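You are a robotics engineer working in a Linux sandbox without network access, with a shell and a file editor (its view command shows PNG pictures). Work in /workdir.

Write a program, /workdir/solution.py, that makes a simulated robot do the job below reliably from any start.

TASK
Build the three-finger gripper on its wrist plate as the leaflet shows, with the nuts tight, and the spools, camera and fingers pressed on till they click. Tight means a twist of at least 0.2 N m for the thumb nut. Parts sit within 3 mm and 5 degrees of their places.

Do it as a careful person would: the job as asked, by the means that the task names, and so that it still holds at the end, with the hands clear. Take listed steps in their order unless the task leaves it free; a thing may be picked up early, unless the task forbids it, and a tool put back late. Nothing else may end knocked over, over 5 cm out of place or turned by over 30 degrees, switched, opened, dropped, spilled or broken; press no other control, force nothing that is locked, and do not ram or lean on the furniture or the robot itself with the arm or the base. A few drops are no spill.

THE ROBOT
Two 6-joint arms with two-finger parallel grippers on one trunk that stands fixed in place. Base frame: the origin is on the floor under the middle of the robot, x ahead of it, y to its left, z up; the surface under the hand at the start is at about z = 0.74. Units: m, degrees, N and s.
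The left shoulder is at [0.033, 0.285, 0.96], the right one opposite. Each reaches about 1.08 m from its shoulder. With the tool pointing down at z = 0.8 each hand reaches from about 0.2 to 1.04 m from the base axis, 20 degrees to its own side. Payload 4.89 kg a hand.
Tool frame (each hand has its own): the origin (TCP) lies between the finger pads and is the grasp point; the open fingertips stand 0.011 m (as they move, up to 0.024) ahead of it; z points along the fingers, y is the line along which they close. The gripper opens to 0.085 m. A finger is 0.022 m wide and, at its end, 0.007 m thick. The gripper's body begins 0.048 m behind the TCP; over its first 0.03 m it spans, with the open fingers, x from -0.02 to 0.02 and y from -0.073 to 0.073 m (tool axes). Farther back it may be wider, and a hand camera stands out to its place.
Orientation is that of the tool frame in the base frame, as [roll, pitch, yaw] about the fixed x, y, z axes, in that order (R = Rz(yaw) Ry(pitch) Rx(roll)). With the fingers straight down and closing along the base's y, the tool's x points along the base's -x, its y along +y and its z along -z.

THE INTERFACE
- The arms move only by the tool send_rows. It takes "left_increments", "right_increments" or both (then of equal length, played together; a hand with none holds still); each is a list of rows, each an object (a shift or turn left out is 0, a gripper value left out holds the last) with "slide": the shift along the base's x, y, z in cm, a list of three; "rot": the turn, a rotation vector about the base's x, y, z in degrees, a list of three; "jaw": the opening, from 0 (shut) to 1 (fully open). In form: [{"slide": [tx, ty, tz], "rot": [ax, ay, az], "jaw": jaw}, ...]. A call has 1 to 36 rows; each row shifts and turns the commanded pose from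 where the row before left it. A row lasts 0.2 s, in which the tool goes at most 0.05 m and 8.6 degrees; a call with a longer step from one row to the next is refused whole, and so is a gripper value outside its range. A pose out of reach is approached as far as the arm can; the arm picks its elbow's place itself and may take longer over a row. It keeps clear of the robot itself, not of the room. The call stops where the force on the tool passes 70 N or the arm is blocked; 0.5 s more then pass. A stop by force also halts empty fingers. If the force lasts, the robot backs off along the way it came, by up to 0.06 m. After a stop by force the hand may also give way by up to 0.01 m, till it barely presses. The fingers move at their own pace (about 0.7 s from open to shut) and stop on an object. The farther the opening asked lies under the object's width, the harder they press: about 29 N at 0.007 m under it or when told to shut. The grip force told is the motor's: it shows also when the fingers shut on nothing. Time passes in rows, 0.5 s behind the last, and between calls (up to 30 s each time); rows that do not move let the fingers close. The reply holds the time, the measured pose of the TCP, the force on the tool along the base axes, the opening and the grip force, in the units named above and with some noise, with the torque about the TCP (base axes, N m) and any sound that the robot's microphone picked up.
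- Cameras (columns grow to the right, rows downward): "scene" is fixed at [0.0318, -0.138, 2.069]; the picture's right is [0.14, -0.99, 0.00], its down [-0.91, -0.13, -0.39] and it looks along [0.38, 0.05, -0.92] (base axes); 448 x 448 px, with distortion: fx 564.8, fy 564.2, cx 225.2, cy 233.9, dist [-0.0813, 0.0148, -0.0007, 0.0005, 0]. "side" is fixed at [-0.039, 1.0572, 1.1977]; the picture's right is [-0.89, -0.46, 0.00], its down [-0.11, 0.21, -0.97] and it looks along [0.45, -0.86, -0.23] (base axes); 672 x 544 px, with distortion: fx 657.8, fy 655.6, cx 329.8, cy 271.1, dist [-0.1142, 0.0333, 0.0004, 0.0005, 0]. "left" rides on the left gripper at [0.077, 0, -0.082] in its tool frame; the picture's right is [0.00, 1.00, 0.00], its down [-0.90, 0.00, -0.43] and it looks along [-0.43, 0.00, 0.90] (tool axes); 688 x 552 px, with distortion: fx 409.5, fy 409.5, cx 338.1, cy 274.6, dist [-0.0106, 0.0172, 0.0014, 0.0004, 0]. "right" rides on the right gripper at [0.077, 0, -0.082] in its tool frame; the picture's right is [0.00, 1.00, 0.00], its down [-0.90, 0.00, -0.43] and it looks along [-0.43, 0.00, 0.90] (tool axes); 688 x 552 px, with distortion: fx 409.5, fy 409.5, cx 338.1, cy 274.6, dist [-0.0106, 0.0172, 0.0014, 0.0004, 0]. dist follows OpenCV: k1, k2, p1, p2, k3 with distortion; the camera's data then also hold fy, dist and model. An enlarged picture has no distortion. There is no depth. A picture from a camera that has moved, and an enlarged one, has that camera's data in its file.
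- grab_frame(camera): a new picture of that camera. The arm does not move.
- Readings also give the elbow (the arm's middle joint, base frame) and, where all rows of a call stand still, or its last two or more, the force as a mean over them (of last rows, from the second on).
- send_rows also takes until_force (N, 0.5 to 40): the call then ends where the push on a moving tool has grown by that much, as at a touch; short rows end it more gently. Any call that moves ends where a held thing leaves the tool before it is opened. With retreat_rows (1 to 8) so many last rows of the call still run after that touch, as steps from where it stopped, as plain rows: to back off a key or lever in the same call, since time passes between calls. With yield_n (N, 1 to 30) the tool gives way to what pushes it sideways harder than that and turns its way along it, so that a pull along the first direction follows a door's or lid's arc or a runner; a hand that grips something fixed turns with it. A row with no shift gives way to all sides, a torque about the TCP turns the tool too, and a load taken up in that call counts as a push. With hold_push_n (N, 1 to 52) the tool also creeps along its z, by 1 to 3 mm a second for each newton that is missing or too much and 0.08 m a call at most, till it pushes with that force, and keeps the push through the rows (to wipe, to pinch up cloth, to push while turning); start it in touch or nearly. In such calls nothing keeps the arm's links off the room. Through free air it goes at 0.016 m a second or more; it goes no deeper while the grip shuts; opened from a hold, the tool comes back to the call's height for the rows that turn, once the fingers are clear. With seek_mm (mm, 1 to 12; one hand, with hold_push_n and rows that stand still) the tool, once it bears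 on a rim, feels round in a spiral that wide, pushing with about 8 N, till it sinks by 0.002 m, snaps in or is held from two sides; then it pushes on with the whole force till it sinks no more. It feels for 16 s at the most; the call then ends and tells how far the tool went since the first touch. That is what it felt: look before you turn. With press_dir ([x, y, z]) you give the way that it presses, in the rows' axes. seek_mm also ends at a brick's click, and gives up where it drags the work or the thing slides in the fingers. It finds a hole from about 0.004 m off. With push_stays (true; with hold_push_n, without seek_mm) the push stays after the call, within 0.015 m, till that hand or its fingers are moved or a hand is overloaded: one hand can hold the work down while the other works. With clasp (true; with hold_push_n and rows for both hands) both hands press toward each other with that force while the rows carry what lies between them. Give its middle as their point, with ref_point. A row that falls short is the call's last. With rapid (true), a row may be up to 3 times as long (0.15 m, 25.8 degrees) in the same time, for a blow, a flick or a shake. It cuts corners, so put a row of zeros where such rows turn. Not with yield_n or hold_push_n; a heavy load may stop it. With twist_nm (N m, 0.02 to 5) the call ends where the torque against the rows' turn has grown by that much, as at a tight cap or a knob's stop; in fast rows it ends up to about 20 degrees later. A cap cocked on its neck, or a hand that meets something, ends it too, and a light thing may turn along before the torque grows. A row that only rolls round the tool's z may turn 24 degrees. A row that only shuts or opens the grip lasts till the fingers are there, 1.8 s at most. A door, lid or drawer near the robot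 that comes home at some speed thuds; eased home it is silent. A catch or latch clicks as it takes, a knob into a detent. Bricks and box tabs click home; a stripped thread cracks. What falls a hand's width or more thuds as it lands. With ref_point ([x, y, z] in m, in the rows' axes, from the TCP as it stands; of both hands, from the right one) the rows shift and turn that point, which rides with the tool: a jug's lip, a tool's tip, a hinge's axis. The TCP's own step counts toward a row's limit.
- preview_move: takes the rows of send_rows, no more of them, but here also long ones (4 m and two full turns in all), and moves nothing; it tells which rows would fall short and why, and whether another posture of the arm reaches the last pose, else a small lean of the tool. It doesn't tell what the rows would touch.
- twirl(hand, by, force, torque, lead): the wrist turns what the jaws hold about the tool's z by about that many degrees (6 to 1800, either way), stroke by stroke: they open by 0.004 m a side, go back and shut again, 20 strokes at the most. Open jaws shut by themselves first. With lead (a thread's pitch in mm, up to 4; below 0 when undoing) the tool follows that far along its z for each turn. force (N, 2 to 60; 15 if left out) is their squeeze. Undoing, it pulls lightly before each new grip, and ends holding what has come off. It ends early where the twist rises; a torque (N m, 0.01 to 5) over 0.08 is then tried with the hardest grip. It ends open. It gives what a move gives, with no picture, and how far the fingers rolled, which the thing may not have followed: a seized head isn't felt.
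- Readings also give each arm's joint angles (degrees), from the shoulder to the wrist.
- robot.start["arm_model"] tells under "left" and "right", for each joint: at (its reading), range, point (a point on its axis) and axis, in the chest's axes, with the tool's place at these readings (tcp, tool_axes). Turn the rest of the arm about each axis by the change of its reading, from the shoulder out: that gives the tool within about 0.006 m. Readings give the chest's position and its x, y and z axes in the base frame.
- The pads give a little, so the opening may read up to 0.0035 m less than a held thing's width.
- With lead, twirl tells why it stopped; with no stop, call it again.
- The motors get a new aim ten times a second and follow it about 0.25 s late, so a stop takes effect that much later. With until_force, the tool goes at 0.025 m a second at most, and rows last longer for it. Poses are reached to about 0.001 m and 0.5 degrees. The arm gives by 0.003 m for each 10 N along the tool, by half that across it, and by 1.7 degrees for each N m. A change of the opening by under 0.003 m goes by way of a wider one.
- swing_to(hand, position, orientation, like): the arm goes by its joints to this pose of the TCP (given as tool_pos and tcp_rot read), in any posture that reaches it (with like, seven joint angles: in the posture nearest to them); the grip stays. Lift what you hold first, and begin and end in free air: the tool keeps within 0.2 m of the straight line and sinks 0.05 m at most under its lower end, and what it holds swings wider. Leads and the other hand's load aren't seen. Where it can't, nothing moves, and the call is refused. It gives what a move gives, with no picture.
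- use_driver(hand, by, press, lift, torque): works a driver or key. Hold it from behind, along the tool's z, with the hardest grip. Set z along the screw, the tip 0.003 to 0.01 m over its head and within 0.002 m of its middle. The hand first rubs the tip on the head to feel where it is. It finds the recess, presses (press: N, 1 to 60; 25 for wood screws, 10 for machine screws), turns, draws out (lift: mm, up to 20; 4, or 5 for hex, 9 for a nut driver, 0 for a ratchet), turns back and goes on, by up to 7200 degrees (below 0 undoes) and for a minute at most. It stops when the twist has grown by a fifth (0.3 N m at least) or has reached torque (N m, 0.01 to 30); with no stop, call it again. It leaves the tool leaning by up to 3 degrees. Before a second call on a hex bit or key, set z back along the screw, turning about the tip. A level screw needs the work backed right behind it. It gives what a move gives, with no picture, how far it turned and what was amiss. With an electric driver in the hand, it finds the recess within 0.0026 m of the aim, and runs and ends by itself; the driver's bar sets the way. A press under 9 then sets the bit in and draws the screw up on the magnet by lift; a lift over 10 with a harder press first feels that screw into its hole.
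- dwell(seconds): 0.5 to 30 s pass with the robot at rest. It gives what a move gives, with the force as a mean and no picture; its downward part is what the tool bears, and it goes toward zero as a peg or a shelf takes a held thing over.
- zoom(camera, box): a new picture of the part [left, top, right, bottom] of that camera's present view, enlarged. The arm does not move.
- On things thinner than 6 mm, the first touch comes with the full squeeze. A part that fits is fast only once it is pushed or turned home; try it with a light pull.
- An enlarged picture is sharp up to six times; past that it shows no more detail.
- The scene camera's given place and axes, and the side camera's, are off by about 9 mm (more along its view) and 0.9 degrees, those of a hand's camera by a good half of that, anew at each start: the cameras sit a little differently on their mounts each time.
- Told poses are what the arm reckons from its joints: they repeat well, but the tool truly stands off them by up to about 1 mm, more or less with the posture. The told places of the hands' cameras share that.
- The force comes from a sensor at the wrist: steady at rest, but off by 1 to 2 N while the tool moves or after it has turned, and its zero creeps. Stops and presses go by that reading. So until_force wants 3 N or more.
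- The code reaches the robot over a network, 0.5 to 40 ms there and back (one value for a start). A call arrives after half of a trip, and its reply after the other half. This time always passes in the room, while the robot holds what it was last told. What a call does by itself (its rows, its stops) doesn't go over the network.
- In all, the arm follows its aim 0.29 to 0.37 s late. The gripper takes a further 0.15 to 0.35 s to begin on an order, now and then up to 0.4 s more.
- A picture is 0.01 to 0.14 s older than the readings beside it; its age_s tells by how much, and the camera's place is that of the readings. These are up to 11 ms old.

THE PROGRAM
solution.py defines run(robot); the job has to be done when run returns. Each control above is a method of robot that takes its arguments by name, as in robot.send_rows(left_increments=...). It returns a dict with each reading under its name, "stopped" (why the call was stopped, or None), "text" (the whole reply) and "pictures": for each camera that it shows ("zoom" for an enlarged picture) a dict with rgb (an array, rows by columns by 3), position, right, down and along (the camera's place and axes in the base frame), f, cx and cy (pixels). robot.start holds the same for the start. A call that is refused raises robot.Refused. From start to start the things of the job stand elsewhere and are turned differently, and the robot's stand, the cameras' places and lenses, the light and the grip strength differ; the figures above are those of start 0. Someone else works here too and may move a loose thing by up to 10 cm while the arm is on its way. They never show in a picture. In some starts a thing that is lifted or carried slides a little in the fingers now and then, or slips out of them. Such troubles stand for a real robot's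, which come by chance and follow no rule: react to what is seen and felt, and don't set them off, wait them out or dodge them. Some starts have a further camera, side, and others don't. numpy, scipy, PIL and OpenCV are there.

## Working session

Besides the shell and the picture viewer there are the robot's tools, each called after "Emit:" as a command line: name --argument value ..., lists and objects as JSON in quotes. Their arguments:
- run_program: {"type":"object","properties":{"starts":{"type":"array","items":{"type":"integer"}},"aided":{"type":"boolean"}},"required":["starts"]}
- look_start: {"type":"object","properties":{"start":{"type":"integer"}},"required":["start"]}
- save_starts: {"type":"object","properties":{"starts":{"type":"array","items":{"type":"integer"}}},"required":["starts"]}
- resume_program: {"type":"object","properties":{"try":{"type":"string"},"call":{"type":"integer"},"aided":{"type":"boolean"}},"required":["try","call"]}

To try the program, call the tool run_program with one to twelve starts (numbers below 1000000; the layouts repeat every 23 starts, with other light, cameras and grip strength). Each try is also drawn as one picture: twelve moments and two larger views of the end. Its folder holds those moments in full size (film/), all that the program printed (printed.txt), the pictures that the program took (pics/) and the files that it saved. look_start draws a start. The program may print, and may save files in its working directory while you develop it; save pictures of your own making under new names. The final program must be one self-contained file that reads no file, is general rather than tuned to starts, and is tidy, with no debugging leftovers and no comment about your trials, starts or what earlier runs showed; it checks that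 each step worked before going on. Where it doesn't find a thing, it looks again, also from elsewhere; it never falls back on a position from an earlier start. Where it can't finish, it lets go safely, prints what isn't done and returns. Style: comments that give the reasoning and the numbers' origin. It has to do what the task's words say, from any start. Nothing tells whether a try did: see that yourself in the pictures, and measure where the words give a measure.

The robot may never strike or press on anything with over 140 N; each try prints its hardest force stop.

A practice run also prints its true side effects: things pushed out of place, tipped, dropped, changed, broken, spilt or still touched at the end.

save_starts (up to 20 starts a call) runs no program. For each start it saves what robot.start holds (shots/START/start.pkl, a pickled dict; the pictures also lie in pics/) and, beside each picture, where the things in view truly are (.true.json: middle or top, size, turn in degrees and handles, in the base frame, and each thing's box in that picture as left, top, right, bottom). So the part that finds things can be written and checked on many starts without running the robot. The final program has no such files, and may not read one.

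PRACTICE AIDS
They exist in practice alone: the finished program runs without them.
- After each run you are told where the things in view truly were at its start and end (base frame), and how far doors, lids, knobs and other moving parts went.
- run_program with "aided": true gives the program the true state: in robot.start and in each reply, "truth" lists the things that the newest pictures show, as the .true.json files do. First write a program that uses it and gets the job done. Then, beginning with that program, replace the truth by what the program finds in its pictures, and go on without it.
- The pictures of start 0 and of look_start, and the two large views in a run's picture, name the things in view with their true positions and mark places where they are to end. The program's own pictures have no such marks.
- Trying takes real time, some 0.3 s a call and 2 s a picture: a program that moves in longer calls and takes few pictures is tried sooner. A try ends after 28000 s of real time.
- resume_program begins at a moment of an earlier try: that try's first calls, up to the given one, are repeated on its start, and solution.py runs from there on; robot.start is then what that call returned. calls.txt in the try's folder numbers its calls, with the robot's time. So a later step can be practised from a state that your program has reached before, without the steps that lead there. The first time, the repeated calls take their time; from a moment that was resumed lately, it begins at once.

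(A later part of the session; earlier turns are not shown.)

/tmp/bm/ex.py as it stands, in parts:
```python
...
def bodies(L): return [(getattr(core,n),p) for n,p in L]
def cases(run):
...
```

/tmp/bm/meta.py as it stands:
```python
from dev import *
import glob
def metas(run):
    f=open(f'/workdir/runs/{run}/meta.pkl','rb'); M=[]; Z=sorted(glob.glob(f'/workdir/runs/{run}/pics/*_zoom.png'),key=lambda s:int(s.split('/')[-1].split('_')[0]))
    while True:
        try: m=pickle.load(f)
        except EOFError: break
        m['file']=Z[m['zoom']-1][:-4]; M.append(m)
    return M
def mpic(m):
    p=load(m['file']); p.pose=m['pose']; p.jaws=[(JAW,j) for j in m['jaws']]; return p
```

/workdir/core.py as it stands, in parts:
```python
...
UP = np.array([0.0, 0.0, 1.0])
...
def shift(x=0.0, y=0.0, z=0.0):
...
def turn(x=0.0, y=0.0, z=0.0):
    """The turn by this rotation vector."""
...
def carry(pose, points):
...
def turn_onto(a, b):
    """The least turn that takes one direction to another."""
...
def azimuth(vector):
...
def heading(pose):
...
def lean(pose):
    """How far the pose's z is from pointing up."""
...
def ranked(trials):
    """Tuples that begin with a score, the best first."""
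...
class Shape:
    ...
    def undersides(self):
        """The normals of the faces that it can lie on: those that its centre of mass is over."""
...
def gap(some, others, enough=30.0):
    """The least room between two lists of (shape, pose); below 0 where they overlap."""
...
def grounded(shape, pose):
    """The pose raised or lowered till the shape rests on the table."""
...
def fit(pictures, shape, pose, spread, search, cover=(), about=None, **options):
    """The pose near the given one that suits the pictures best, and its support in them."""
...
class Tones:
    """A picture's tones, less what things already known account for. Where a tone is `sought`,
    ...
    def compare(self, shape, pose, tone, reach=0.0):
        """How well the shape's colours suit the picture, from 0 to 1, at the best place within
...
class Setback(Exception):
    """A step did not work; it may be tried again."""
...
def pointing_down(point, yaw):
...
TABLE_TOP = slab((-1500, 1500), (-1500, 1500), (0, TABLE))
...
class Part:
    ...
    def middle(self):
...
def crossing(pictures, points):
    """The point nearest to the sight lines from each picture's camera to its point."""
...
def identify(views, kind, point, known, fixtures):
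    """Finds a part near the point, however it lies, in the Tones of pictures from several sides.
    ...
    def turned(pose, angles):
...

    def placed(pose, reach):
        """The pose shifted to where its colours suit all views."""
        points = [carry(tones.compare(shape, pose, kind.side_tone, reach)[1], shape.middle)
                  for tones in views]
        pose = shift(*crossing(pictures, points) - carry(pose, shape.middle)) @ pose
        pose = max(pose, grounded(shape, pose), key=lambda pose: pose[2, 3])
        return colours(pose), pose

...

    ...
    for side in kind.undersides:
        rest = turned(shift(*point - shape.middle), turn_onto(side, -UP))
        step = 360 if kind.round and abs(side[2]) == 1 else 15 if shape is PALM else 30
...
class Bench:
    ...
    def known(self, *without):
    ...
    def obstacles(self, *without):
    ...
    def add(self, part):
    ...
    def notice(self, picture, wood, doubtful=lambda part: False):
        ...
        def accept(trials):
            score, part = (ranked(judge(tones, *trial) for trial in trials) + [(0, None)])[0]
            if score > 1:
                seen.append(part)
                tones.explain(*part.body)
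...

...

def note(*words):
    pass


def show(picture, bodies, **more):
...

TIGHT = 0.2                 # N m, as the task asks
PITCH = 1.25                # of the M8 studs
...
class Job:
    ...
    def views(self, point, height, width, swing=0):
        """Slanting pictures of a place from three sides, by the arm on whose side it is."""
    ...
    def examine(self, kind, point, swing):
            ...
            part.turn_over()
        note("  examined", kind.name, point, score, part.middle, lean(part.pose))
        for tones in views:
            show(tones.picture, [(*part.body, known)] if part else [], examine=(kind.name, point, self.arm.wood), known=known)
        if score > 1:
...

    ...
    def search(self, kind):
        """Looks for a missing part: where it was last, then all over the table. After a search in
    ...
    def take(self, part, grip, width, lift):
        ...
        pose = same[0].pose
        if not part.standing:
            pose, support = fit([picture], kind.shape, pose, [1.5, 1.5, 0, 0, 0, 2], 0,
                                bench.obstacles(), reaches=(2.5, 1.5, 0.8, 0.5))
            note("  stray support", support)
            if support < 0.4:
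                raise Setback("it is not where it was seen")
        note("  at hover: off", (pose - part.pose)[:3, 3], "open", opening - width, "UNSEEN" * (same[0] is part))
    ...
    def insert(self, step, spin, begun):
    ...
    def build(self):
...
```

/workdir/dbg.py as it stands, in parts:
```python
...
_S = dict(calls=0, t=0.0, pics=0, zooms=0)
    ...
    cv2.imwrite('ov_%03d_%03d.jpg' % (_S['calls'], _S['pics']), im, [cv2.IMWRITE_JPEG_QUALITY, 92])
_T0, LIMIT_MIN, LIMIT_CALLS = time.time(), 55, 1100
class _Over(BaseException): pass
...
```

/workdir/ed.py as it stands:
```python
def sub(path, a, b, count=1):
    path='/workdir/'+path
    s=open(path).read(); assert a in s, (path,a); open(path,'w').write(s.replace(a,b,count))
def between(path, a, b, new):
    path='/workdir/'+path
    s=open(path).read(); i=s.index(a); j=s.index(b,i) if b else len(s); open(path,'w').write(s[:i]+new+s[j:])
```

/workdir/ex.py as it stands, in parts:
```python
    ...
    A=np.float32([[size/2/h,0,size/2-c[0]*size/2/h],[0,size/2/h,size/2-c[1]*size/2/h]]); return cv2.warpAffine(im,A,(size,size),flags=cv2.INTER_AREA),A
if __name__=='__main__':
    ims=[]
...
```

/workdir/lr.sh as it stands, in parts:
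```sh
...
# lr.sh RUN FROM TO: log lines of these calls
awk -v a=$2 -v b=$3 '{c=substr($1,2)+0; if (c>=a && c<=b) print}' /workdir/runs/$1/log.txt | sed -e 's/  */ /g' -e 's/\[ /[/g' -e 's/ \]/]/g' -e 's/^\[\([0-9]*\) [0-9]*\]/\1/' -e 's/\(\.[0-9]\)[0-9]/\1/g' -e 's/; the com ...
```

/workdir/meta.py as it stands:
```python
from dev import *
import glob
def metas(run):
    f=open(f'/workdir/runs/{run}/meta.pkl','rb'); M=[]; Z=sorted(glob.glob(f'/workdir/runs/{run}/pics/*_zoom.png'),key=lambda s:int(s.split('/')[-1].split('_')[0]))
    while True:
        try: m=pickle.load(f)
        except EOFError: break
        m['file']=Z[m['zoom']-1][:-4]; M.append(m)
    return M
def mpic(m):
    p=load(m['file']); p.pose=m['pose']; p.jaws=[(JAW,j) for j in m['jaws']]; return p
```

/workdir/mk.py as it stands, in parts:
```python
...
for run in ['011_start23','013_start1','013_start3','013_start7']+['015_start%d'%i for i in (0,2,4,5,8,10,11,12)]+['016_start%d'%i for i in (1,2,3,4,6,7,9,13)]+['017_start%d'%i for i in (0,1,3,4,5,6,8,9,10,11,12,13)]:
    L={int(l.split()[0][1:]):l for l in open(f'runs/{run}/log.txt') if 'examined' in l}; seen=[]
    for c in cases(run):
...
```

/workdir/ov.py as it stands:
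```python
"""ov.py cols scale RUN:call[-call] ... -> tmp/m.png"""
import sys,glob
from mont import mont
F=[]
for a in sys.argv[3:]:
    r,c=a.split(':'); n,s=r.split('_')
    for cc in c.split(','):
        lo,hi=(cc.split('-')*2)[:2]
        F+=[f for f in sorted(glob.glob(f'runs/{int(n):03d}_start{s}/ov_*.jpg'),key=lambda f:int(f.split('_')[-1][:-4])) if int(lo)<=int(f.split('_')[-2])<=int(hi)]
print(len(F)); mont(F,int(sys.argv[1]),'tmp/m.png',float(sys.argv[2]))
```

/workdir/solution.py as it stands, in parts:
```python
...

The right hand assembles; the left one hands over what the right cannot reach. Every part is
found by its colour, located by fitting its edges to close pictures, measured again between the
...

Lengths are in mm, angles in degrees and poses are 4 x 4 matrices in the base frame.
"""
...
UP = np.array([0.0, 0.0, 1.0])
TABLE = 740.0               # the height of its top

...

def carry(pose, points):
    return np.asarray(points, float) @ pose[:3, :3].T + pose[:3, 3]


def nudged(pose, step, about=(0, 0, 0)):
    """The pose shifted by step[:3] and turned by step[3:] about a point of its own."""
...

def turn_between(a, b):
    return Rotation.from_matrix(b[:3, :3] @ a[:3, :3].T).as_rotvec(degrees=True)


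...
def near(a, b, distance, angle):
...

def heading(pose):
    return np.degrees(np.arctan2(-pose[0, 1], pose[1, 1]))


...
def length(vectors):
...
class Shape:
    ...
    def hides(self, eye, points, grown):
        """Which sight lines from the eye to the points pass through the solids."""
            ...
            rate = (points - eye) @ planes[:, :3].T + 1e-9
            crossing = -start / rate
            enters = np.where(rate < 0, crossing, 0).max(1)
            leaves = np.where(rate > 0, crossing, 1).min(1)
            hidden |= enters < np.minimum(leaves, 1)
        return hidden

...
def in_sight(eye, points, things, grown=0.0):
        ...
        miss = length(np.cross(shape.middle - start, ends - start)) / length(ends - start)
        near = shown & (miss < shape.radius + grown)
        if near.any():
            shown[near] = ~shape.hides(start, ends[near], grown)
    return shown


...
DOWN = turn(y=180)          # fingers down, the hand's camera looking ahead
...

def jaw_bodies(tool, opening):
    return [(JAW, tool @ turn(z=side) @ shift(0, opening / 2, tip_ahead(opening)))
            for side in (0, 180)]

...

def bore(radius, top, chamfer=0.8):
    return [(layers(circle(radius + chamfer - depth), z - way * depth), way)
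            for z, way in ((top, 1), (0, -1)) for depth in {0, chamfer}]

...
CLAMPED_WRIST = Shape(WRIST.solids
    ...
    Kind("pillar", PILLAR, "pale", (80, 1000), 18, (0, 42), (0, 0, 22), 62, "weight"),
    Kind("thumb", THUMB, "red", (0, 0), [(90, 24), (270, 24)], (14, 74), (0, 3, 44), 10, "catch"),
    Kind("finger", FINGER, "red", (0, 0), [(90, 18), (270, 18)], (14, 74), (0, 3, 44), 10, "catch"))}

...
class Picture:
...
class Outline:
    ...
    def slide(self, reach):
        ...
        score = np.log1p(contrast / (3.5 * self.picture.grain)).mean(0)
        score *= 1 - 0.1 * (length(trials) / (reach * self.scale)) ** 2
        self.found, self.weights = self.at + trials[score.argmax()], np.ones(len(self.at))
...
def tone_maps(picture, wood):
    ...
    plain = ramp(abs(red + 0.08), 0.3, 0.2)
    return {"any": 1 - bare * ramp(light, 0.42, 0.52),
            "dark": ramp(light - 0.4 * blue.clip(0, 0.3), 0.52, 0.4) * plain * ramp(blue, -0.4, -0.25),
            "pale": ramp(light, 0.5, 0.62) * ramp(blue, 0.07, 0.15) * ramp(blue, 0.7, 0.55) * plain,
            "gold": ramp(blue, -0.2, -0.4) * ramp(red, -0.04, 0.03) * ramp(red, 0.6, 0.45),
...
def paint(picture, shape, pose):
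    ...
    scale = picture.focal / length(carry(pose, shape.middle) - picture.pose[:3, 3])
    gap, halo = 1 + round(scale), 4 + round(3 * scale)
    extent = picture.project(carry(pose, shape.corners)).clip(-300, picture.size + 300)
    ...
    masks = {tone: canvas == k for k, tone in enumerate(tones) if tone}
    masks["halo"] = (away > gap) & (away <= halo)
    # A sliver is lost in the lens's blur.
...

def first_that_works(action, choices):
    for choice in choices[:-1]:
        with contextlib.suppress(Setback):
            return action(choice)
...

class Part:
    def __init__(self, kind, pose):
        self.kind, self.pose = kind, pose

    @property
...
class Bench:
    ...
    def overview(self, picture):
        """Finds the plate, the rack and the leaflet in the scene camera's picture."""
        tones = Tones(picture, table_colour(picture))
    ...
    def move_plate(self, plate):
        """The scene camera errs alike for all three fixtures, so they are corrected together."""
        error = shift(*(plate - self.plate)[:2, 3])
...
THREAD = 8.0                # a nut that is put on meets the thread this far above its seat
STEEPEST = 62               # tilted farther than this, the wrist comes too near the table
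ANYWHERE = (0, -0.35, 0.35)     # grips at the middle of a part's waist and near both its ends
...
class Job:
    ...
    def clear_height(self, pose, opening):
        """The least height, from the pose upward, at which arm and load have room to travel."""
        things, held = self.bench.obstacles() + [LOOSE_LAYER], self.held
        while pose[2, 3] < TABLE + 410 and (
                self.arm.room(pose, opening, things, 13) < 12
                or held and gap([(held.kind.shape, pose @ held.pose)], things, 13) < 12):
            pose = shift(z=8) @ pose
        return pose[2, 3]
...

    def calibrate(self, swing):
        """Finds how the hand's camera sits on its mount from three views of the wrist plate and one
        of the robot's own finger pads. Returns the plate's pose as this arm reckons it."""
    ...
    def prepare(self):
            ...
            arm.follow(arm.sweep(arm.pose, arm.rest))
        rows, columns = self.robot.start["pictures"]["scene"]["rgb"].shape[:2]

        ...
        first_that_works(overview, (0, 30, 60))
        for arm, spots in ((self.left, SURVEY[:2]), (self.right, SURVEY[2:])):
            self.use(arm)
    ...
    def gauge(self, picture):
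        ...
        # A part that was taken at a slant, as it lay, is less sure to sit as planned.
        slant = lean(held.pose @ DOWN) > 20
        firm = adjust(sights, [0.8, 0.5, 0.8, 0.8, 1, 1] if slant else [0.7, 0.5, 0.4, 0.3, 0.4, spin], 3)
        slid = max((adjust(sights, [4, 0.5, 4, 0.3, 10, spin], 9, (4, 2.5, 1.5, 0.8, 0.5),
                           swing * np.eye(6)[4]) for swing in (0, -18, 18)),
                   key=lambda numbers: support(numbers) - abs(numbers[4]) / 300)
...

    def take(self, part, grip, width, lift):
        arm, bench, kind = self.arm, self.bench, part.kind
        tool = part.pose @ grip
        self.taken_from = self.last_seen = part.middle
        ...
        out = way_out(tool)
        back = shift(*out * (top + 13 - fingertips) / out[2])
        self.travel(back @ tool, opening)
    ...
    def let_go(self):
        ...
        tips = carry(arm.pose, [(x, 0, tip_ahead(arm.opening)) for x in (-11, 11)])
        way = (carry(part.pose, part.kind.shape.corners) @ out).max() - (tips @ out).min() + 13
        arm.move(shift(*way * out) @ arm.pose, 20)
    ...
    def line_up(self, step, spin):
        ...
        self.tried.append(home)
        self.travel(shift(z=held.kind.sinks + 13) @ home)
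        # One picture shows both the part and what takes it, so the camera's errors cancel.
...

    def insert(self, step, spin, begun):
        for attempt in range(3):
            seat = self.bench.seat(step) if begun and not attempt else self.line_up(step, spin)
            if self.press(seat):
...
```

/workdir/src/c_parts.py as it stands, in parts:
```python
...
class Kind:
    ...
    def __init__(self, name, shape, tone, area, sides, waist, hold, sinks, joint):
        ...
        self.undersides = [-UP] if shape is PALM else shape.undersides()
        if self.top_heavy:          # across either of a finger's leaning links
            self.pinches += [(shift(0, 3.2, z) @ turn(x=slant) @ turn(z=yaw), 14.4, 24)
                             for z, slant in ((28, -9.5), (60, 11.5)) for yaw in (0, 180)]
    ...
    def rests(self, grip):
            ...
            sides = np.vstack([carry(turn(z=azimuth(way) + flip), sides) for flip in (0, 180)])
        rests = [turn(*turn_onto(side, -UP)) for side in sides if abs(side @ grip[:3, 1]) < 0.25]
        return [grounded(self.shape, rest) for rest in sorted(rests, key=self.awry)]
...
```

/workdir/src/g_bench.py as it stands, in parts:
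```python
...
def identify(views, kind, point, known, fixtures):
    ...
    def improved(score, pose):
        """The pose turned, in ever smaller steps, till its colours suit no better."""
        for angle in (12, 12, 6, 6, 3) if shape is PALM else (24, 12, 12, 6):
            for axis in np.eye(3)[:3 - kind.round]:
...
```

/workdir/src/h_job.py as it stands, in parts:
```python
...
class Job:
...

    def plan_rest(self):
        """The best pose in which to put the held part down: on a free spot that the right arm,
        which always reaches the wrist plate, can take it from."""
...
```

```bash
cd /workdir && cat > ti.py <<'EOF'
"""ti.py RUNS... [filter]: runs identify on all the recorded examines of these runs."""
from ex import *
from multiprocessing import Pool
import re
cv2.setNumThreads(1)
def one(a):
    run,c=a; name,pt,w=c[0]['examine']; k=KINDS[name]; known=bodies(c[0]['known']); i=[b[0] for b in known].index(LEAFLET)+1; t=time.time()
    sc,p=identify([Tones(mpic(m),w,known,k.side_tone) for m in c],k,pt,known,known[:i])
    old=[re.search(r'\] (\d\.\d\d) \[.*\] (\S+)$',l) for l in open(f'runs/{run}/log.txt') if l.startswith('[%d '%c[0]['call']) and 'examined' in l][0]
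    return '%s %d %s old %s L%.0f new %.2f %s L%.0f %.0fs'%(run,c[0]['call'],name,old[1],float(old[2]),sc,p.middle.round(),lean(p.pose),time.time()-t)
if __name__=='__main__':
    f=eval('lambda name,call:'+sys.argv[1])
    jobs=[(r,c) for r in sys.argv[2:] for c in cases(r) if f(c[0]['examine'][0],c[0]['call'])]
    with Pool(2) as P: print('\n'.join(P.map(one,jobs,1)))
EOF
cat > /tmp/e2.py <<'EOF'
import sys; sys.path.insert(0,'/workdir')
from ed import *
G,H,C='src/g_bench.py','src/h_job.py','src/c_parts.py'
sub(H,'''        if not part.standing:
            pose, support = fit([picture], kind.shape, pose, [1.5, 1.5, 0, 0, 0, 2], 0,
                                bench.obstacles(), reaches=(2.5, 1.5, 0.8, 0.5))
            note("  stray support", support)
            if support < 0.4:
''','''        if same[0] is part:         # it was not found anew: it lies, or it has been knocked
            pose, support = fit([picture], kind.shape, pose, [1.5, 1.5, 0, 0, 0, 2], 0,
                                bench.obstacles(), reaches=(2.5, 1.5, 0.8, 0.5))
            note("  stray support", support)
            if support < 0.4 or (part.standing and len(self.tried) == 1):
''')
sub(G,'''    def placed(pose, reach):
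        """The pose shifted to where its colours suit all views."""
''','''    def above_table(pose):
        return max(pose, grounded(shape, pose), key=lambda pose: pose[2, 3])

    def placed(pose, reach):
        """The pose shifted to where its colours suit all views."""
''')
sub(G,'''        pose = shift(*crossing(pictures, points) - carry(pose, shape.middle)) @ pose
        pose = max(pose, grounded(shape, pose), key=lambda pose: pose[2, 3])
''','''        pose = above_table(shift(*crossing(pictures, points) - carry(pose, shape.middle)) @ pose)
''')
sub(G,'rest = turned(shift(*point - shape.middle), turn_onto(side, -UP))','rest = above_table(turned(shift(*point - shape.middle), turn_onto(side, -UP)))')
EOF
python3 /tmp/e2.py && ./build.sh dbg.py && export OMP_NUM_THREADS=1 && python3 -c "
from core import *
print(KINDS['finger'].undersides.round(2))" && python3 ti.py "call in (194,200,268,286,336)" 019_start12 019_start1 && ./lr.sh 019_start7 155 161 && python3 ov.py 2 0.8 19_7:159-159
```

```text
[[-1.    0.    0.  ]
 [-0.   -1.   -0.  ]
 [ 0.    0.   -1.  ]
 [ 0.    0.    1.  ]
 [-0.    0.98 -0.18]
 [ 1.    0.    0.  ]]
019_start12 200 finger old 0.32 L162 new 0.28 [ 593. -153.  784.] L162 14s
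019_start12 268 finger old 0.34 L25 new 0.34 [ 603. -170.  791.] L25 19s
019_start12 286 finger old 0.56 L163 new 0.00 [ 631. -199.  797.] L0 18s
019_start12 336 finger old 0.37 L25 new 0.37 [ 592. -162.  798.] L25 19s
019_start1 194 finger old 0.86 L179 new 0.86 [ 496. -223.  859.] L179 15s
157 seen [0.4 0.1 -0.4] [0.0 -0.1 -0.1] 0.8
157 finger right [486.5 -271.4 744.] merit width 18 yaw 0.3 tilt 0.0 
159 at hover: off [0. 0. 0.] open 11 UNSEEN
1
```

```bash
cd /workdir && export OMP_NUM_THREADS=1 && cat > /tmp/t1.py <<'EOF'
import sys; sys.path.insert(0,'/workdir')
from ex import *
c=[c for c in cases('019_start12') if c[0]['call']==200][0]
name,pt,w=c[0]['examine']; k=KINDS[name]; known=bodies(c[0]['known']); i=[b[0] for b in known].index(LEAFLET)+1
V=[Tones(mpic(m),w,known,k.side_tone) for m in c]; P=[v.picture for v in V]
print([ (n[0],n[1][:3,3].round()) for n in c[0]['known'] if n[0] in ('FINGER','THUMB')])
for yaw in (90,-90):
    pose=shift(586.7,-171.9,744)@turn(z=yaw)
    print(yaw,[round(v.compare(k.shape,pose,'red')[0],2) for v in V])
    pose,s=fit(P,k.shape,pose,[4,4,4,12,12,12],0,known,reaches=(6,6,4,2.5,1.5,.8,.5))
    print(yaw,s,pose[:3,3],lean(pose),[round(v.compare(k.shape,pose,'red')[0],2) for v in V],gap([(k.shape,pose)],known[:i]+[TABLE_TOP]))
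EOF
python3 /tmp/t1.py
```

```text
[('THUMB', array([676., -50., 816.])), ('FINGER', array([735., -14., 816.]))]
90 [0.55, 0.33, 0.25]
90 0.246429210042728 [ 588.82 -171.59  743.88] 2.1681752122191416 [0.61, 0.32, 0.27] -6.772492399019752
-90 [0.53, 0.33, 0.38]
-90 0.2502260211920156 [ 588.46 -169.14  746.12] 0.7101593278540944 [0.6, 0.34, 0.44] -6.999957845902317
```

View /workdir/tmp/m.png

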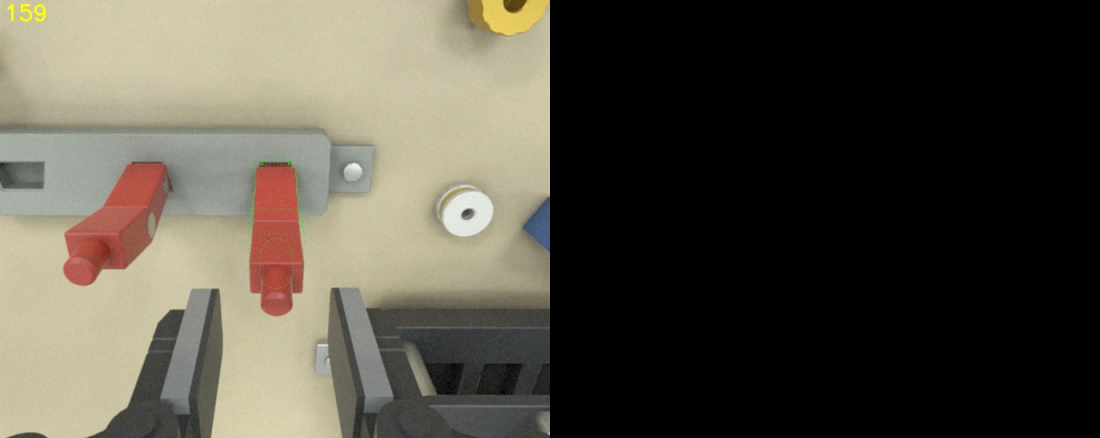

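```bash
cd /workdir && export OMP_NUM_THREADS=1 && cat > /tmp/e3.py <<'EOF'
import sys; sys.path.insert(0,'/workdir')
from ed import *
G,H,C='src/g_bench.py','src/h_job.py','src/c_parts.py'
between(G,'''        # It has to rest on something, and only''','''        return possible *''','''        # It has to rest on something, and only a loose thing can have given way to it. The shapes
        # have no holes, so a finger in a slot or a socket seems to be in deeper.
        possible = (gap([(shape, pose)], known + [TABLE_TOP]) < 3
                    and gap([(shape, pose)], fixtures + [TABLE_TOP]) > -3 - 5 * kind.top_heavy)
''')
EOF
python3 /tmp/e3.py && ./build.sh dbg.py && python3 ti.py "call in (194,200,268,286,336)" 019_start12 019_start1
```

```text
019_start12 200 finger old 0.32 L162 new 0.50 [ 598. -165.  790.] L16 14s
019_start12 268 finger old 0.34 L25 new 1.13 [ 596. -165.  790.] L13 17s
019_start12 286 finger old 0.56 L163 new 0.61 [ 597. -167.  791.] L14 17s
019_start12 336 finger old 0.37 L25 new 1.16 [ 596. -165.  790.] L13 17s
019_start1 194 finger old 0.86 L179 new 0.86 [ 496. -223.  859.] L179 16s
```

```bash
cd /workdir && export OMP_NUM_THREADS=1 && cat > /tmp/e4.py <<'EOF'
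import sys; sys.path.insert(0,'/workdir')
from ed import *
G='src/g_bench.py'
sub(G,'for angle in (12, 12, 6, 6, 3) if shape is PALM else (24, 12, 12, 6):','for angle in (24, 12, 12, 6) if kind.round else (24, 12, 12, 6, 6, 3)[shape is PALM:]:')
EOF
python3 /tmp/e4.py && ./build.sh dbg.py && python3 ti.py "call in (194,200,268,286,336,111)" 019_start12 019_start1
```

```text
019_start12 111 thumb old 1.01 L78 new 1.01 [ 628. -195.  761.] L78 24s
019_start12 200 finger old 0.32 L162 new 0.40 [ 598. -163.  791.] L11 18s
019_start12 268 finger old 0.34 L25 new 1.13 [ 596. -165.  790.] L13 23s
019_start12 286 finger old 0.56 L163 new 0.60 [ 597. -167.  791.] L14 23s
019_start12 336 finger old 0.37 L25 new 1.16 [ 596. -165.  790.] L13 23s
019_start1 194 finger old 0.86 L179 new 0.86 [ 496. -223.  859.] L179 21s
```

```bash
cd /workdir && export OMP_NUM_THREADS=1 && cat > /tmp/e5.py <<'EOF'
import sys; sys.path.insert(0,'/workdir')
from ed import *
G,H,C='src/g_bench.py','src/h_job.py','src/c_parts.py'
sub(G,'for angle in (24, 12, 12, 6) if kind.round else (24, 12, 12, 6, 6, 3)[shape is PALM:]:','for angle in (12, 12, 6, 6, 3) if shape is PALM else (24, 12, 12, 6):')
sub(C,'''        if self.top_heavy:          # across either of a finger's leaning links
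''','''        if self.top_heavy:          # across either of a finger's leaning links, or its round end
            self.pinches += [(shift(z=85) @ turn(z=yaw), 10, 12) for yaw in range(0, 360, 30) if yaw % 90]
''')
sub(C,'''if abs(side @ grip[:3, 1]) < 0.25]''','''if abs(side @ grip[:3, 1]) < 0.25 + 0.4 * self.top_heavy]''')
EOF
python3 /tmp/e5.py && ./build.sh dbg.py && python3 tg.py 17_0:447 19_4:155 && STEPS="[14,15,16]" python3 tc.py "[13,20,22,1,2,3]" -2
```

```text
17_0:447 finger 1.30 [ 607. -165.  749.] L90: the fingers cannot get at it 35s
19_4:155 finger 1.23 [ 474. -202.  749.] L90: the fingers cannot get at it 29s
Counter({np.int64(9): 3, np.int64(1): 2, np.int64(0): 1})
13 s10 finger [ 514. -244.] L90: FAIL the fingers cannot get at it 30s
20 s8 finger [ 353. -287.] L90: FAIL the fingers cannot get at it 8s
22 s11 finger [ 225. -205.] L90: FAIL the fingers cannot get at it 7s
1 s2 finger [ 337. -391.] L90: r w14 10/10>L90 FIT r w14 z67 30/61 3s
2 s4 finger [ 481. -336.] L90: r w14 0/0>L90 FIT r w14 z79 50/41 5s
3 s5 finger [ 376. -140.] L90: FIT r w14 z67 30/61 2s
```

```bash
cd /workdir && export OMP_NUM_THREADS=1 && cat > /tmp/e6.py <<'EOF'
import sys; sys.path.insert(0,'/workdir')
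from ed import *
G,H,C='src/g_bench.py','src/h_job.py','src/c_parts.py'
sub(C,'''        if self.top_heavy:          # across either of a finger's leaning links, or its round end
            self.pinches += [(shift(z=85) @ turn(z=yaw), 10, 12) for yaw in range(0, 360, 30) if yaw % 90]
''','''        if self.top_heavy:          # across either of a finger's leaning links
''')
sub(C,'''if abs(side @ grip[:3, 1]) < 0.25 + 0.4 * self.top_heavy]''','''if abs(side @ grip[:3, 1]) < 0.25]''')
sub(H,'''    def plan_rest(self):
''','''    def plan_shove(self, arm, part, things):
        """The best way for this arm to push a part along the table, out of a corner, with its jaws
        shut: its merit, and the tool's poses at both ends of the push."""
        shape, options = part.kind.shape, [(-np.inf, None, None)]
        for course in range(0, 360, 10):
            way = turn(z=course)[:3, 0]
            rooms = [gap([(shape, shift(*far * way) @ part.pose)], things) for far in range(0, 76, 15)]
            if min(rooms) < min(rooms[0], 0) - 1.5:
                continue
            behind = part.middle + way * (min((carry(part.pose, shape.corners) - part.middle) @ way) - 20)
            for yaw in range(course, course + 360, 90):
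                first = pointing_down((*behind[:2], TABLE + 4 + tip_ahead(0)), yaw)
                path = [shift(*far * way) @ first for far in range(0, 91, 15)]
                options.append((rooms[-1] + min(self.ease(arm, tool, 0, things) for tool in path),
                                first, path[-1]))
        return ranked(options)[0]

    def plan_rest(self):
''')
EOF
python3 /tmp/e6.py && ./build.sh dbg.py && cat > /tmp/t2.py <<'EOF'
import sys; sys.path.insert(0,'/workdir')
from tg import *
def rep(j,p,a):
    t=time.time(); r=j.best_plan([p],j.plan_shove)
    print(a,p.kind.name,p.middle.round(),azimuth(p.pose[:3,2]).round(),'plate',j.bench.plate[:2,3].round(),'rack',j.bench.rack[:2,3].round(),r and (r[0].name,r[2][:2,3].round(),r[3][:2,3].round(),heading(r[2]).round()),'%.0fs'%(time.time()-t),flush=True)
for a in ('17_0:447','19_4:155'):
    j,p,sc=setup(a); rep(j,p,a)
import tc, os
os.environ['STEPS']='[14,15,16]'
def ch(self,parts,seat): rep(self,parts[0],'tc'); raise tc.Setback('x')
tc.Job.choose=ch
for n in (13,20,22): tc.one(n)
EOF
python3 /tmp/t2.py
```

```text
17_0:447 finger [ 607. -165.  749.] -12.0 plate [607. -51.] rack [ 487. -231.] ('right', array([ 545., -142.]), array([ 629., -173.]), np.float64(70.0)) 8s
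19_4:155 finger [ 474. -202.  749.] 20.0 plate [ 457. -100.] rack [ 336. -280.] None 8s
tc finger [ 514. -244.  751.] -89.0 plate [ 607. -250.] rack [ 487. -430.] None 11s
tc finger [ 353. -287.  751.] -95.0 plate [ 507. -101.] rack [ 387. -281.] ('right', array([ 353., -353.]), array([ 353., -263.]), np.float64(-0.0)) 2s
tc finger [ 225. -205.  749.] 121.0 plate [ 457. -149.] rack [ 338. -329.] None 1s
```

```bash
cd /workdir && export OMP_NUM_THREADS=1 && grep -n "plan_shove\|its round end" src/*.py; cat > /tmp/e7.py <<'EOF'
import sys; sys.path.insert(0,'/workdir')
from ed import *
H='src/h_job.py'
between(H,'    def plan_shove(','    def plan_rest(','')
between(H,'''        for tones in views:
            show(tones.picture''','''        if score > 1:
            self.bench.add(part)''','''        show_all(views, [(*part.body, known)], examine=(kind.name, point, self.arm.wood), known=known)
''')
between(H,'def note(*words):','TIGHT = 0.2','')
sub('dbg.py','_T0, LIMIT_MIN','''def show_all(views, *a, **k):
    for tones in views: show(tones.picture, *a, **k)
_T0, LIMIT_MIN''')
EOF
python3 /tmp/e7.py && cat > build.sh <<'EOF'
#!/bin/bash
# build.sh [extra files]: with extras, the program with its development hooks; else the clean program
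cd /workdir; cat src/*.py > hooked.py
grep -v -E '^\s*(note|show|show_all)\(' hooked.py > core.py
if [ $# -gt 0 ]; then cat hooked.py "$@" > solution.py; else cp core.py solution.py; fi
EOF
./build.sh && python3 -c "import solution" && wc -l solution.py && awk 'length>100{print FILENAME": "FNR": "$0}' solution.py; python3 -m pyflakes solution.py 2>&1 | head; python3 - <<'EOF'
import ast,re,collections
s=open('/workdir/solution.py').read(); t=ast.parse(s)
words=collections.Counter(re.findall(r'\w+',s))
names=[n.name for n in ast.walk(t) if isinstance(n,(ast.FunctionDef,ast.ClassDef))]+[n.id for n in ast.walk(t) if isinstance(n,ast.Name) and isinstance(n.ctx,ast.Store)]+[n.attr for n in ast.walk(t) if isinstance(n,ast.Attribute) and isinstance(n.ctx,ast.Store)]
print('once:',[n for n in set(names) if words[n]<2])
for f in ast.walk(t):
    if isinstance(f,ast.FunctionDef):
        st={n.id for n in ast.walk(f) if isinstance(n,ast.Name) and isinstance(n.ctx,ast.Store)}|{a.arg for a in f.args.args}
        ld={n.id for n in ast.walk(f) if isinstance(n,ast.Name) and isinstance(n.ctx,ast.Load)}
        top={n.name for n in t.body if isinstance(n,(ast.FunctionDef,ast.ClassDef))}
        if st-ld-{'_','self'}: print(f.name,'unused',st-ld-{'_','self'})
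        if st&top: print(f.name,'shadows',st&top)
EOF
```

```text
src/h_job.py:340:    def plan_shove(self, arm, part, things):
1837 solution.py
solution.py: 421:     Kind("finger", FINGER, "red", (0, 0), [(90, 18), (270, 18)], (14, 74), (0, 3, 44), 10, "catch"))}
solution.py: 513:         steps = np.arange(-reach * self.scale, reach * self.scale, max(1.5, reach * self.scale / 25))
solution.py: 632:             "dark": ramp(light - 0.4 * blue.clip(0, 0.3), 0.52, 0.4) * plain * ramp(blue, -0.4, -0.25),
solution.py: 667:         if facing * pose[2, 2] > 0.7 and (shape in (SPOOL, PILLAR) or (shape, facing) == (CAMERA, 1)):
solution.py: 684:         # For each pixel: how high the nearest known surface is, and whether it accounts for the tone.
solution.py: 999:     """Fits a guess to the picture's edges. Returns a score, over 1 for a true part, and the part."""
solution.py: 1108:         """How many parts of this kind are known beyond those needed; below 0 if some are missing."""
solution.py: 1319:             """The numbers: six for the mount, six for the plate, three for each view's own error."""
solution.py: 1396:             patches.append([spot for spot, radius, _ in tones.spots(kind.side_tone, 12, kind.glimpse)
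solution.py: 1432:         firm = adjust(sights, [0.8, 0.5, 0.8, 0.8, 1, 1] if slant else [0.7, 0.5, 0.4, 0.3, 0.4, spin], 3)
solution.py: 1541:         merits = np.minimum(free - kind.shape.radius, 70) / 10 - length(spots - arm.pose[:3, 3]) / 150
solution.py: 1568:         fingertips = min(carry(pose, PAD.corners)[:, 2].min() for _, pose in jaw_bodies(tool, width))
solution.py: 1673:         """Runs the held nut down its thread. Returns whether it took the twist that is asked for."""
solution.py: 1738:         plan = self.best_plan(parts, lambda arm, part, _: self.plan_shift(arm, part, bare, ANYWHERE))
python3.13: No module named pyflakes
once: ['run']
in_sight shadows {'near'}
paint shadows {'gap'}
hides shadows {'crossing'}
```

```bash
cd /workdir && export OMP_NUM_THREADS=1 && cat > /tmp/e8.py <<'EOF'
import sys; sys.path.insert(0,'/workdir')
from ed import *
A,B,C,D,E,F,G,H=['src/%s.py'%n for n in 'a_head b_geom c_parts d_match e_find f_arm g_bench h_job'.split()]
between(A,'The right hand assembles','Lengths are in mm','''Every part is found by its colour, located by fitting its edges to close pictures, taken by the arm
that gets at it best, measured again between the fingers, fitted under force control and finally
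checked by height, sound and sight. A part that has been moved or has fallen is searched for, and
set upright if need be.

''')
# geometry
sub(B,'''            crossing = -start / rate
            enters = np.where(rate < 0, crossing, 0).max(1)
            leaves = np.where(rate > 0, crossing, 1).min(1)
''','''            enters = np.where(rate < 0, -start / rate, 0).max(1)
            leaves = np.where(rate > 0, -start / rate, 1).min(1)
''')
sub(B,'''        near = shown & (miss < shape.radius + grown)
        if near.any():
            shown[near] = ~shape.hides(start, ends[near], grown)
''','''        close = shown & (miss < shape.radius + grown)
        if close.any():
            shown[close] = ~shape.hides(start, ends[close], grown)
''')
sub(B,'TABLE = 740.0               # the height of its top','TABLE = 740.0               # the height of its top, as the task gives it')
sub(B,'''def carry(pose, points):
''','''def carry(pose, points):
    """Where points that ride on the pose lie."""
''')
sub(B,'''def turn_between(a, b):
''','''def turn_between(a, b):
    """The rotation vector that takes one pose's axes to the other's."""
''')
sub(B,'''def heading(pose):
''','''def heading(pose):
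    """The turn about the vertical, for an upright part and a tool that points down alike."""
''')
sub(B,'''def jaw_bodies(tool, opening):
''' if 'def jaw_bodies' in open('/workdir/'+B).read() else '','''def jaw_bodies(tool, opening):
''' if 'def jaw_bodies' in open('/workdir/'+B).read() else '')
# parts
sub(C,'''def bore(radius, top, chamfer=0.8):
''','''def bore(radius, top, chamfer=0.8):
    """The marks that a through hole makes on both ends of a round part."""
''')
sub(C,'''(14, 74), (0, 3, 44), 10, "catch"))}''','''(14, 74), (0, 3, 44), 10, "catch"),
)}''')
# matching
sub(D,'''        steps = np.arange(-reach * self.scale, reach * self.scale, max(1.5, reach * self.scale / 25))
''','''        span = reach * self.scale
        steps = np.arange(-span, span, max(1.5, span / 25))
''')
sub(D,'(length(trials) / (reach * self.scale)) ** 2','(length(trials) / span) ** 2')
sub(E,'''    return {"any": 1 - bare * ramp(light, 0.42, 0.52),
            "dark": ramp(light - 0.4 * blue.clip(0, 0.3), 0.52, 0.4) * plain * ramp(blue, -0.4, -0.25),
''','''    sheen = 0.4 * blue.clip(0, 0.3)         # black plastic mirrors the lamps, and turns bluish
    # Each ramp lies between the parts' own colours and those of the wood, in light and in shade.
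    return {"any": 1 - bare * ramp(light, 0.42, 0.52),
            "dark": ramp(light - sheen, 0.52, 0.4) * plain * ramp(blue, -0.4, -0.25),
''')
sub(E,'gap, halo = 1 + round(scale)','blur, halo = 1 + round(scale)')
sub(E,'(away > gap) & (away <= halo)','(away > blur) & (away <= halo)')
sub(E,'''        if facing * pose[2, 2] > 0.7 and (shape in (SPOOL, PILLAR) or (shape, facing) == (CAMERA, 1)):
''','''        black = shape in (SPOOL, PILLAR) or (shape, facing) == (CAMERA, 1)      # a bore, or the lens
        if black and facing * pose[2, 2] > 0.7:
'''.replace("1)      #","1)     #"))
sub(E,'''        # For each pixel: how high the nearest known surface is, and whether it accounts for the tone.
''','''        # Per pixel: how high the nearest known surface is, and whether it accounts for the tone.
''')
sub(G,'''"""Fits a guess to the picture's edges. Returns a score, over 1 for a true part, and the part."""''','''"""Fits a guess to the edges. Returns a score, over 1 for a true part, and the part."""''')
sub(G,'''"""How many parts of this kind are known beyond those needed; below 0 if some are missing."""''','''"""How many more parts of this kind are known than needed; below 0 if some are missing."""''')
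sub(G,'''class Part:
''','''class Part:
    """One part of the kit, and where it is thought to be."""

''')
sub(H,'''"""The numbers: six for the mount, six for the plate, three for each view's own error."""''','''"""Six numbers for the mount, six for the plate, three for each view's own error."""''')
sub(H,'''            patches.append([spot for spot, radius, _ in tones.spots(kind.side_tone, 12, kind.glimpse)
                            if radius''','''            spots = tones.spots(kind.side_tone, 12, kind.glimpse)
            patches.append([spot for spot, radius, _ in spots
                            if radius''')
sub(H,'''        slant = lean(held.pose @ DOWN) > 20
        firm = adjust(sights, [0.8, 0.5, 0.8, 0.8, 1, 1] if slant else [0.7, 0.5, 0.4, 0.3, 0.4, spin], 3)
''','''        slant = lean(held.pose @ DOWN) > 20
        spread = [0.8, 0.5, 0.8, 0.8, 1, 1] if slant else [0.7, 0.5, 0.4, 0.3, 0.4, spin]
        firm = adjust(sights, spread, 3)
''')
sub(H,'''        merits = np.minimum(free - kind.shape.radius, 70) / 10 - length(spots - arm.pose[:3, 3]) / 150
''','''        merits = (np.minimum(free - kind.shape.radius, 70) / 10
                  - length(spots - arm.pose[:3, 3]) / 150)
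''')
sub(H,'''        fingertips = min(carry(pose''','''        tips = min(carry(pose''')
sub(H,'(top + 13 - fingertips)','(top + CLEARANCE - tips)')
sub(H,'(tips @ out).min() + 13','(tips @ out).min() + CLEARANCE')
sub(H,'''        way = (carry(part.pose, part.kind.shape.corners) @ out).max() - (tips @ out).min() + CLEARANCE
        arm.move(shift(*way * out) @ arm.pose, 20)
''','''        way = max(carry(part.pose, part.kind.shape.corners) @ out) - min(tips @ out) + CLEARANCE
        arm.move(shift(*way * out) @ arm.pose, 20)
''')
sub(H,'held.kind.sinks + 13','held.kind.sinks + CLEARANCE')
sub(H,'''                self.arm.room(pose, opening, things, 13) < 12
                or held and gap([(held.kind.shape, pose @ held.pose)], things, 13) < 12):
''','''                self.arm.room(pose, opening, things, CLEARANCE) < least
                or held and gap([(held.kind.shape, pose @ held.pose)], things, CLEARANCE) < least):
''')
sub(H,'''        things, held = self.bench.obstacles() + [LOOSE_LAYER], self.held
''','''        things, held, least = self.bench.obstacles() + [LOOSE_LAYER], self.held, CLEARANCE - 1
''')
sub(H,'''STEEPEST = 62 ''','''CLEARANCE = 13.0            # over things on the way; it covers the arm's lag and the errors of sight
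STEEPEST = 62 ''')
sub(H,'''"""Runs the held nut down its thread. Returns whether it took the twist that is asked for."""''','''"""Runs the held nut down its thread. Returns whether it is tight."""''')
sub(H,'''        plan = self.best_plan(parts, lambda arm, part, _: self.plan_shift(arm, part, bare, ANYWHERE))
''','''        plan = self.best_plan(parts,
                              lambda arm, part, _: self.plan_shift(arm, part, bare, ANYWHERE))
''')
sub(H,'''    def take(self, part, grip, width, lift):
''','''    def take(self, part, grip, width, lift):
        """Grips a part. With `lift`, one that has fallen is also gently drawn free."""
''')
sub(H,'''    def insert(self, step, spin, begun):
''','''    def insert(self, step, spin, begun):
        """Fits the held part and lets go of it; `begun` if it is part of the way in already."""
''')
sub(F,'''def first_that_works(action, choices):
''','''def first_that_works(action, choices):
    """Tries the action with each choice in turn, till one brings no setback."""
''')
# a second look for the fixtures, from elsewhere
between(H,'''        rows, columns = self.robot.start["pictures"]["scene"]''','''        for arm, spots in ((self.left, SURVEY[:2])''','''        first_that_works(self.find_fixtures, (None, 170, 70, 270))
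''')
sub(H,'''    def calibrate(self, swing):
''','''    def find_fixtures(self, ahead):
        """Looks for the fixtures with the scene camera, or else across the table from the right
        hand, so far ahead of its rest."""
        if ahead is None:
            rows, columns = self.robot.start["pictures"]["scene"]["rgb"].shape[:2]
            reply = self.robot.zoom(camera="scene", box=[0, 0, columns, rows])
            self.bench.overview(Picture(reply["pictures"]["zoom"]))
        else:
            arm = self.right
            arm.follow(arm.sweep(arm.pose, nudged(arm.rest, np.array([ahead, 0, 100, 0, 0, -90]))))
            picture = arm.picture(arm.pose[:3, 3], np.inf)
            arm.follow(arm.sweep(arm.pose, arm.rest))
            self.bench.overview(picture)

    def calibrate(self, swing):
''')
sub(G,'''in the scene camera's picture."""''','''in a picture of the whole table."""''')
sub(G,'''"""The scene camera errs alike''','''"""The overview errs alike''')
EOF
python3 /tmp/e8.py && ./build.sh && python3 -c "import solution" && awk 'length>100{print FILENAME": "FNR": "$0}' solution.py; cat > x_over.py <<'EOF'

def _prep(self):
    for arm in (self.left, self.right): arm.follow(arm.sweep(arm.pose, arm.rest))
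    b = self.bench; ov = b.overview
    def o(p):
        p.zoom = _S['zooms']
        try: ov(p)
        finally: show(p, [(CLAMPED_WRIST, b.plate), (RACK, b.rack), (LEAFLET, b.leaflet)])
    b.overview = o
    for a in (None, 170, 70, 270):
        try:
            self.find_fixtures(a); print(a, *[np.r_[p[:2, 3], heading(p)].round() for p in (b.plate, b.rack, b.leaflet)])
        except Setback as e: print(a, e)
    raise _Over()
Job.prepare = _prep
EOF
./build.sh dbg.py x_over.py
```

```text
solution.py: 1228: CLEARANCE = 13.0            # over things on the way; it covers the arm's lag and the errors of sight
```

Emit:
run_program --starts '[1,4,12]'

```text
start 1: the program ran to its end; ended at 27 s after 12 calls; force stops 0; side effects: none; picture: runs/020_start1/film.png
truly, at the start (base frame, m): servo motor middle [0.549, -0.071, 0.762], turned 105.0 degrees; spacer pillar middle [0.443, -0.273, 0.761], turned 63.0 degrees; servo motor middle [0.58, 0.056, 0.762], turned 34.0 degrees; spacer pillar middle [0.378, -0.22, 0.761], turned 173.0 degrees; servo motor middle [0.344, -0.041, 0.762], turned -80.0 degrees; spacer pillar middle [0.33, 0.07, 0.761], turned 38.0 degrees; palm plate middle [0.544, -0.406, 0.753], turned -116.0 degrees; finger tip middle [0.489, -0.047, 0.752], turned -179.0 degrees; finger tip middle [0.389, -0.179, 0.752], turned -106.0 degrees; finger tip middle [0.402, -0.109, 0.752], turned -150.0 degrees; tendon spool middle [0.604, -0.026, 0.746], turned 38.0 degrees; tendon spool middle [0.656, 0.149, 0.746], turned -5.0 degrees; tendon spool middle [0.484, 0.112, 0.746], turned 134.0 degrees; thumb nut middle [0.605, -0.525, 0.751], turned 96.0 degrees; thumb nut middle [0.288, -0.387, 0.751], turned 9.0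 degrees; thumb nut middle [0.472, -0.649, 0.751], turned -159.0 degrees
truly, at the end (base frame, m): servo motor middle [0.549, -0.071, 0.762], turned 105.0 degrees; spacer pillar middle [0.443, -0.273, 0.761], turned 63.0 degrees; servo motor middle [0.58, 0.056, 0.762], turned 34.0 degrees; spacer pillar middle [0.378, -0.22, 0.761], turned 173.0 degrees; servo motor middle [0.344, -0.041, 0.762], turned -80.0 degrees; spacer pillar middle [0.33, 0.07, 0.761], turned 38.0 degrees; palm plate middle [0.544, -0.406, 0.753], turned -116.0 degrees; finger tip middle [0.489, -0.047, 0.752], turned -179.0 degrees; finger tip middle [0.389, -0.179, 0.752], turned -106.0 degrees; finger tip middle [0.402, -0.109, 0.752], turned -150.0 degrees; tendon spool middle [0.604, -0.026, 0.746], turned 38.0 degrees; tendon spool middle [0.656, 0.149, 0.746], turned -5.0 degrees; tendon spool middle [0.484, 0.112, 0.746], turned 134.0 degrees; thumb nut middle [0.605, -0.525, 0.751], turned 96.0 degrees; thumb nut middle [0.288, -0.387, 0.751], turned 9.0 degrees; thumb nut middle [0.472, -0.649, 0.751], turned -159.0 degrees
None [ 491. -170.  -90.] [ 377. -353.  -90.] [ 694. -210.  -89.]
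170 the wrist plate and the rack are not in view
70 the wrist plate and the rack are not in view
270 the wrist plate and the rack are not in view
time limit

start 4: the program ran to its end; ended at 27 s after 12 calls; force stops 0; side effects: none; picture: runs/020_start4/film.png
truly, at the start (base frame, m): servo motor middle [0.266, -0.224, 0.762], turned -96.0 degrees; spacer pillar middle [0.582, -0.11, 0.761], turned 113.0 degrees; servo motor middle [0.308, -0.036, 0.762], turned -119.0 degrees; spacer pillar middle [0.249, -0.062, 0.761], turned -130.0 degrees; servo motor middle [0.529, -0.046, 0.762], turned 89.0 degrees; spacer pillar middle [0.501, 0.183, 0.761], turned 4.0 degrees; palm plate middle [0.528, -0.28, 0.753], turned 141.0 degrees; finger tip middle [0.456, 0.129, 0.752], turned -180.0 degrees; finger tip middle [0.391, -0.039, 0.752], turned -71.0 degrees; finger tip middle [0.251, -0.008, 0.752], turned -176.0 degrees; tendon spool middle [0.449, 0.257, 0.746], turned 168.0 degrees; tendon spool middle [0.27, 0.248, 0.746], turned -89.0 degrees; tendon spool middle [0.286, 0.191, 0.746], turned 40.0 degrees; thumb nut middle [0.246, -0.28, 0.751], turned 31.0 degrees; thumb nut middle [0.341, -0.449, 0.751], turned 14.0 degrees; thumb nut middle [0.315, -0.147, 0.751], turned -148.0 degrees
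truly, at the end (base frame, m): servo motor middle [0.266, -0.224, 0.762], turned -96.0 degrees; spacer pillar middle [0.582, -0.11, 0.761], turned 113.0 degrees; servo motor middle [0.308, -0.036, 0.762], turned -119.0 degrees; spacer pillar middle [0.249, -0.062, 0.761], turned -130.0 degrees; servo motor middle [0.529, -0.046, 0.762], turned 89.0 degrees; spacer pillar middle [0.501, 0.183, 0.761], turned 4.0 degrees; palm plate middle [0.528, -0.28, 0.753], turned 141.0 degrees; finger tip middle [0.456, 0.129, 0.752], turned -180.0 degrees; finger tip middle [0.391, -0.039, 0.752], turned -71.0 degrees; finger tip middle [0.251, -0.008, 0.752], turned -176.0 degrees; tendon spool middle [0.449, 0.257, 0.746], turned 168.0 degrees; tendon spool middle [0.27, 0.248, 0.746], turned -89.0 degrees; tendon spool middle [0.286, 0.191, 0.746], turned 40.0 degrees; thumb nut middle [0.246, -0.28, 0.751], turned 31.0 degrees; thumb nut middle [0.341, -0.449, 0.751], turned 14.0 degrees; thumb nut middle [0.315, -0.147, 0.751], turned -148.0 degrees
None [ 456. -111.  -90.] [ 336. -297.  -90.] [659. -74. -91.]
170 the wrist plate and the rack are not in view
70 the wrist plate and the rack are not in view
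270 the wrist plate and the rack are not in view
time limit

start 12: the program ran to its end; ended at 26 s after 12 calls; force stops 0; side effects: none; picture: runs/020_start12/film.png
truly, at the start (base frame, m): servo motor middle [0.517, -0.267, 0.762], turned -37.0 degrees; spacer pillar middle [0.653, 0.188, 0.761], turned 154.0 degrees; servo motor middle [0.804, 0.123, 0.762], turned -68.0 degrees; spacer pillar middle [0.649, -0.221, 0.761], turned 96.0 degrees; servo motor middle [0.556, 0.072, 0.762], turned -173.0 degrees; spacer pillar middle [0.794, 0.031, 0.761], turned -85.0 degrees; palm plate middle [0.789, -0.184, 0.753], turned 57.0 degrees; finger tip middle [0.946, 0.123, 0.752], turned 102.0 degrees; finger tip middle [0.693, 0.22, 0.752], turned -79.0 degrees; finger tip middle [0.862, -0.026, 0.752], turned -151.0 degrees; tendon spool middle [0.65, 0.066, 0.746], turned 68.0 degrees; tendon spool middle [0.998, 0.231, 0.746], turned -4.0 degrees; tendon spool middle [0.811, -0.03, 0.746], turned 39.0 degrees; thumb nut middle [0.665, -0.271, 0.751], turned 114.0 degrees; thumb nut middle [0.505, -0.152, 0.751], turned 30.0 degrees; thumb nut middle [0.647, -0.168, 0.751], turned 5.0 degrees
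truly, at the end (base frame, m): servo motor middle [0.517, -0.267, 0.762], turned -37.0 degrees; spacer pillar middle [0.653, 0.188, 0.761], turned 154.0 degrees; servo motor middle [0.804, 0.123, 0.762], turned -68.0 degrees; spacer pillar middle [0.649, -0.221, 0.761], turned 96.0 degrees; servo motor middle [0.556, 0.072, 0.762], turned -173.0 degrees; spacer pillar middle [0.794, 0.031, 0.761], turned -85.0 degrees; palm plate middle [0.789, -0.184, 0.753], turned 57.0 degrees; finger tip middle [0.946, 0.123, 0.752], turned 102.0 degrees; finger tip middle [0.693, 0.22, 0.752], turned -79.0 degrees; finger tip middle [0.862, -0.026, 0.752], turned -151.0 degrees; tendon spool middle [0.65, 0.066, 0.746], turned 68.0 degrees; tendon spool middle [0.998, 0.231, 0.746], turned -4.0 degrees; tendon spool middle [0.811, -0.03, 0.746], turned 39.0 degrees; thumb nut middle [0.665, -0.271, 0.751], turned 114.0 degrees; thumb nut middle [0.505, -0.152, 0.751], turned 30.0 degrees; thumb nut middle [0.647, -0.168, 0.751], turned 5.0 degrees
None [715. -65. -90.] [ 597. -247.  -90.] [ 943. -174.  -85.]
170 the wrist plate and the rack are not in view
70 the wrist plate and the rack are not in view
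270 the wrist plate and the rack are not in view
time limit
```

```bash
cd /workdir && export OMP_NUM_THREADS=1 && python3 ov.py 4 0.5 20_1:0-20 20_4:0-20 20_12:0-20
```

```text
12
```

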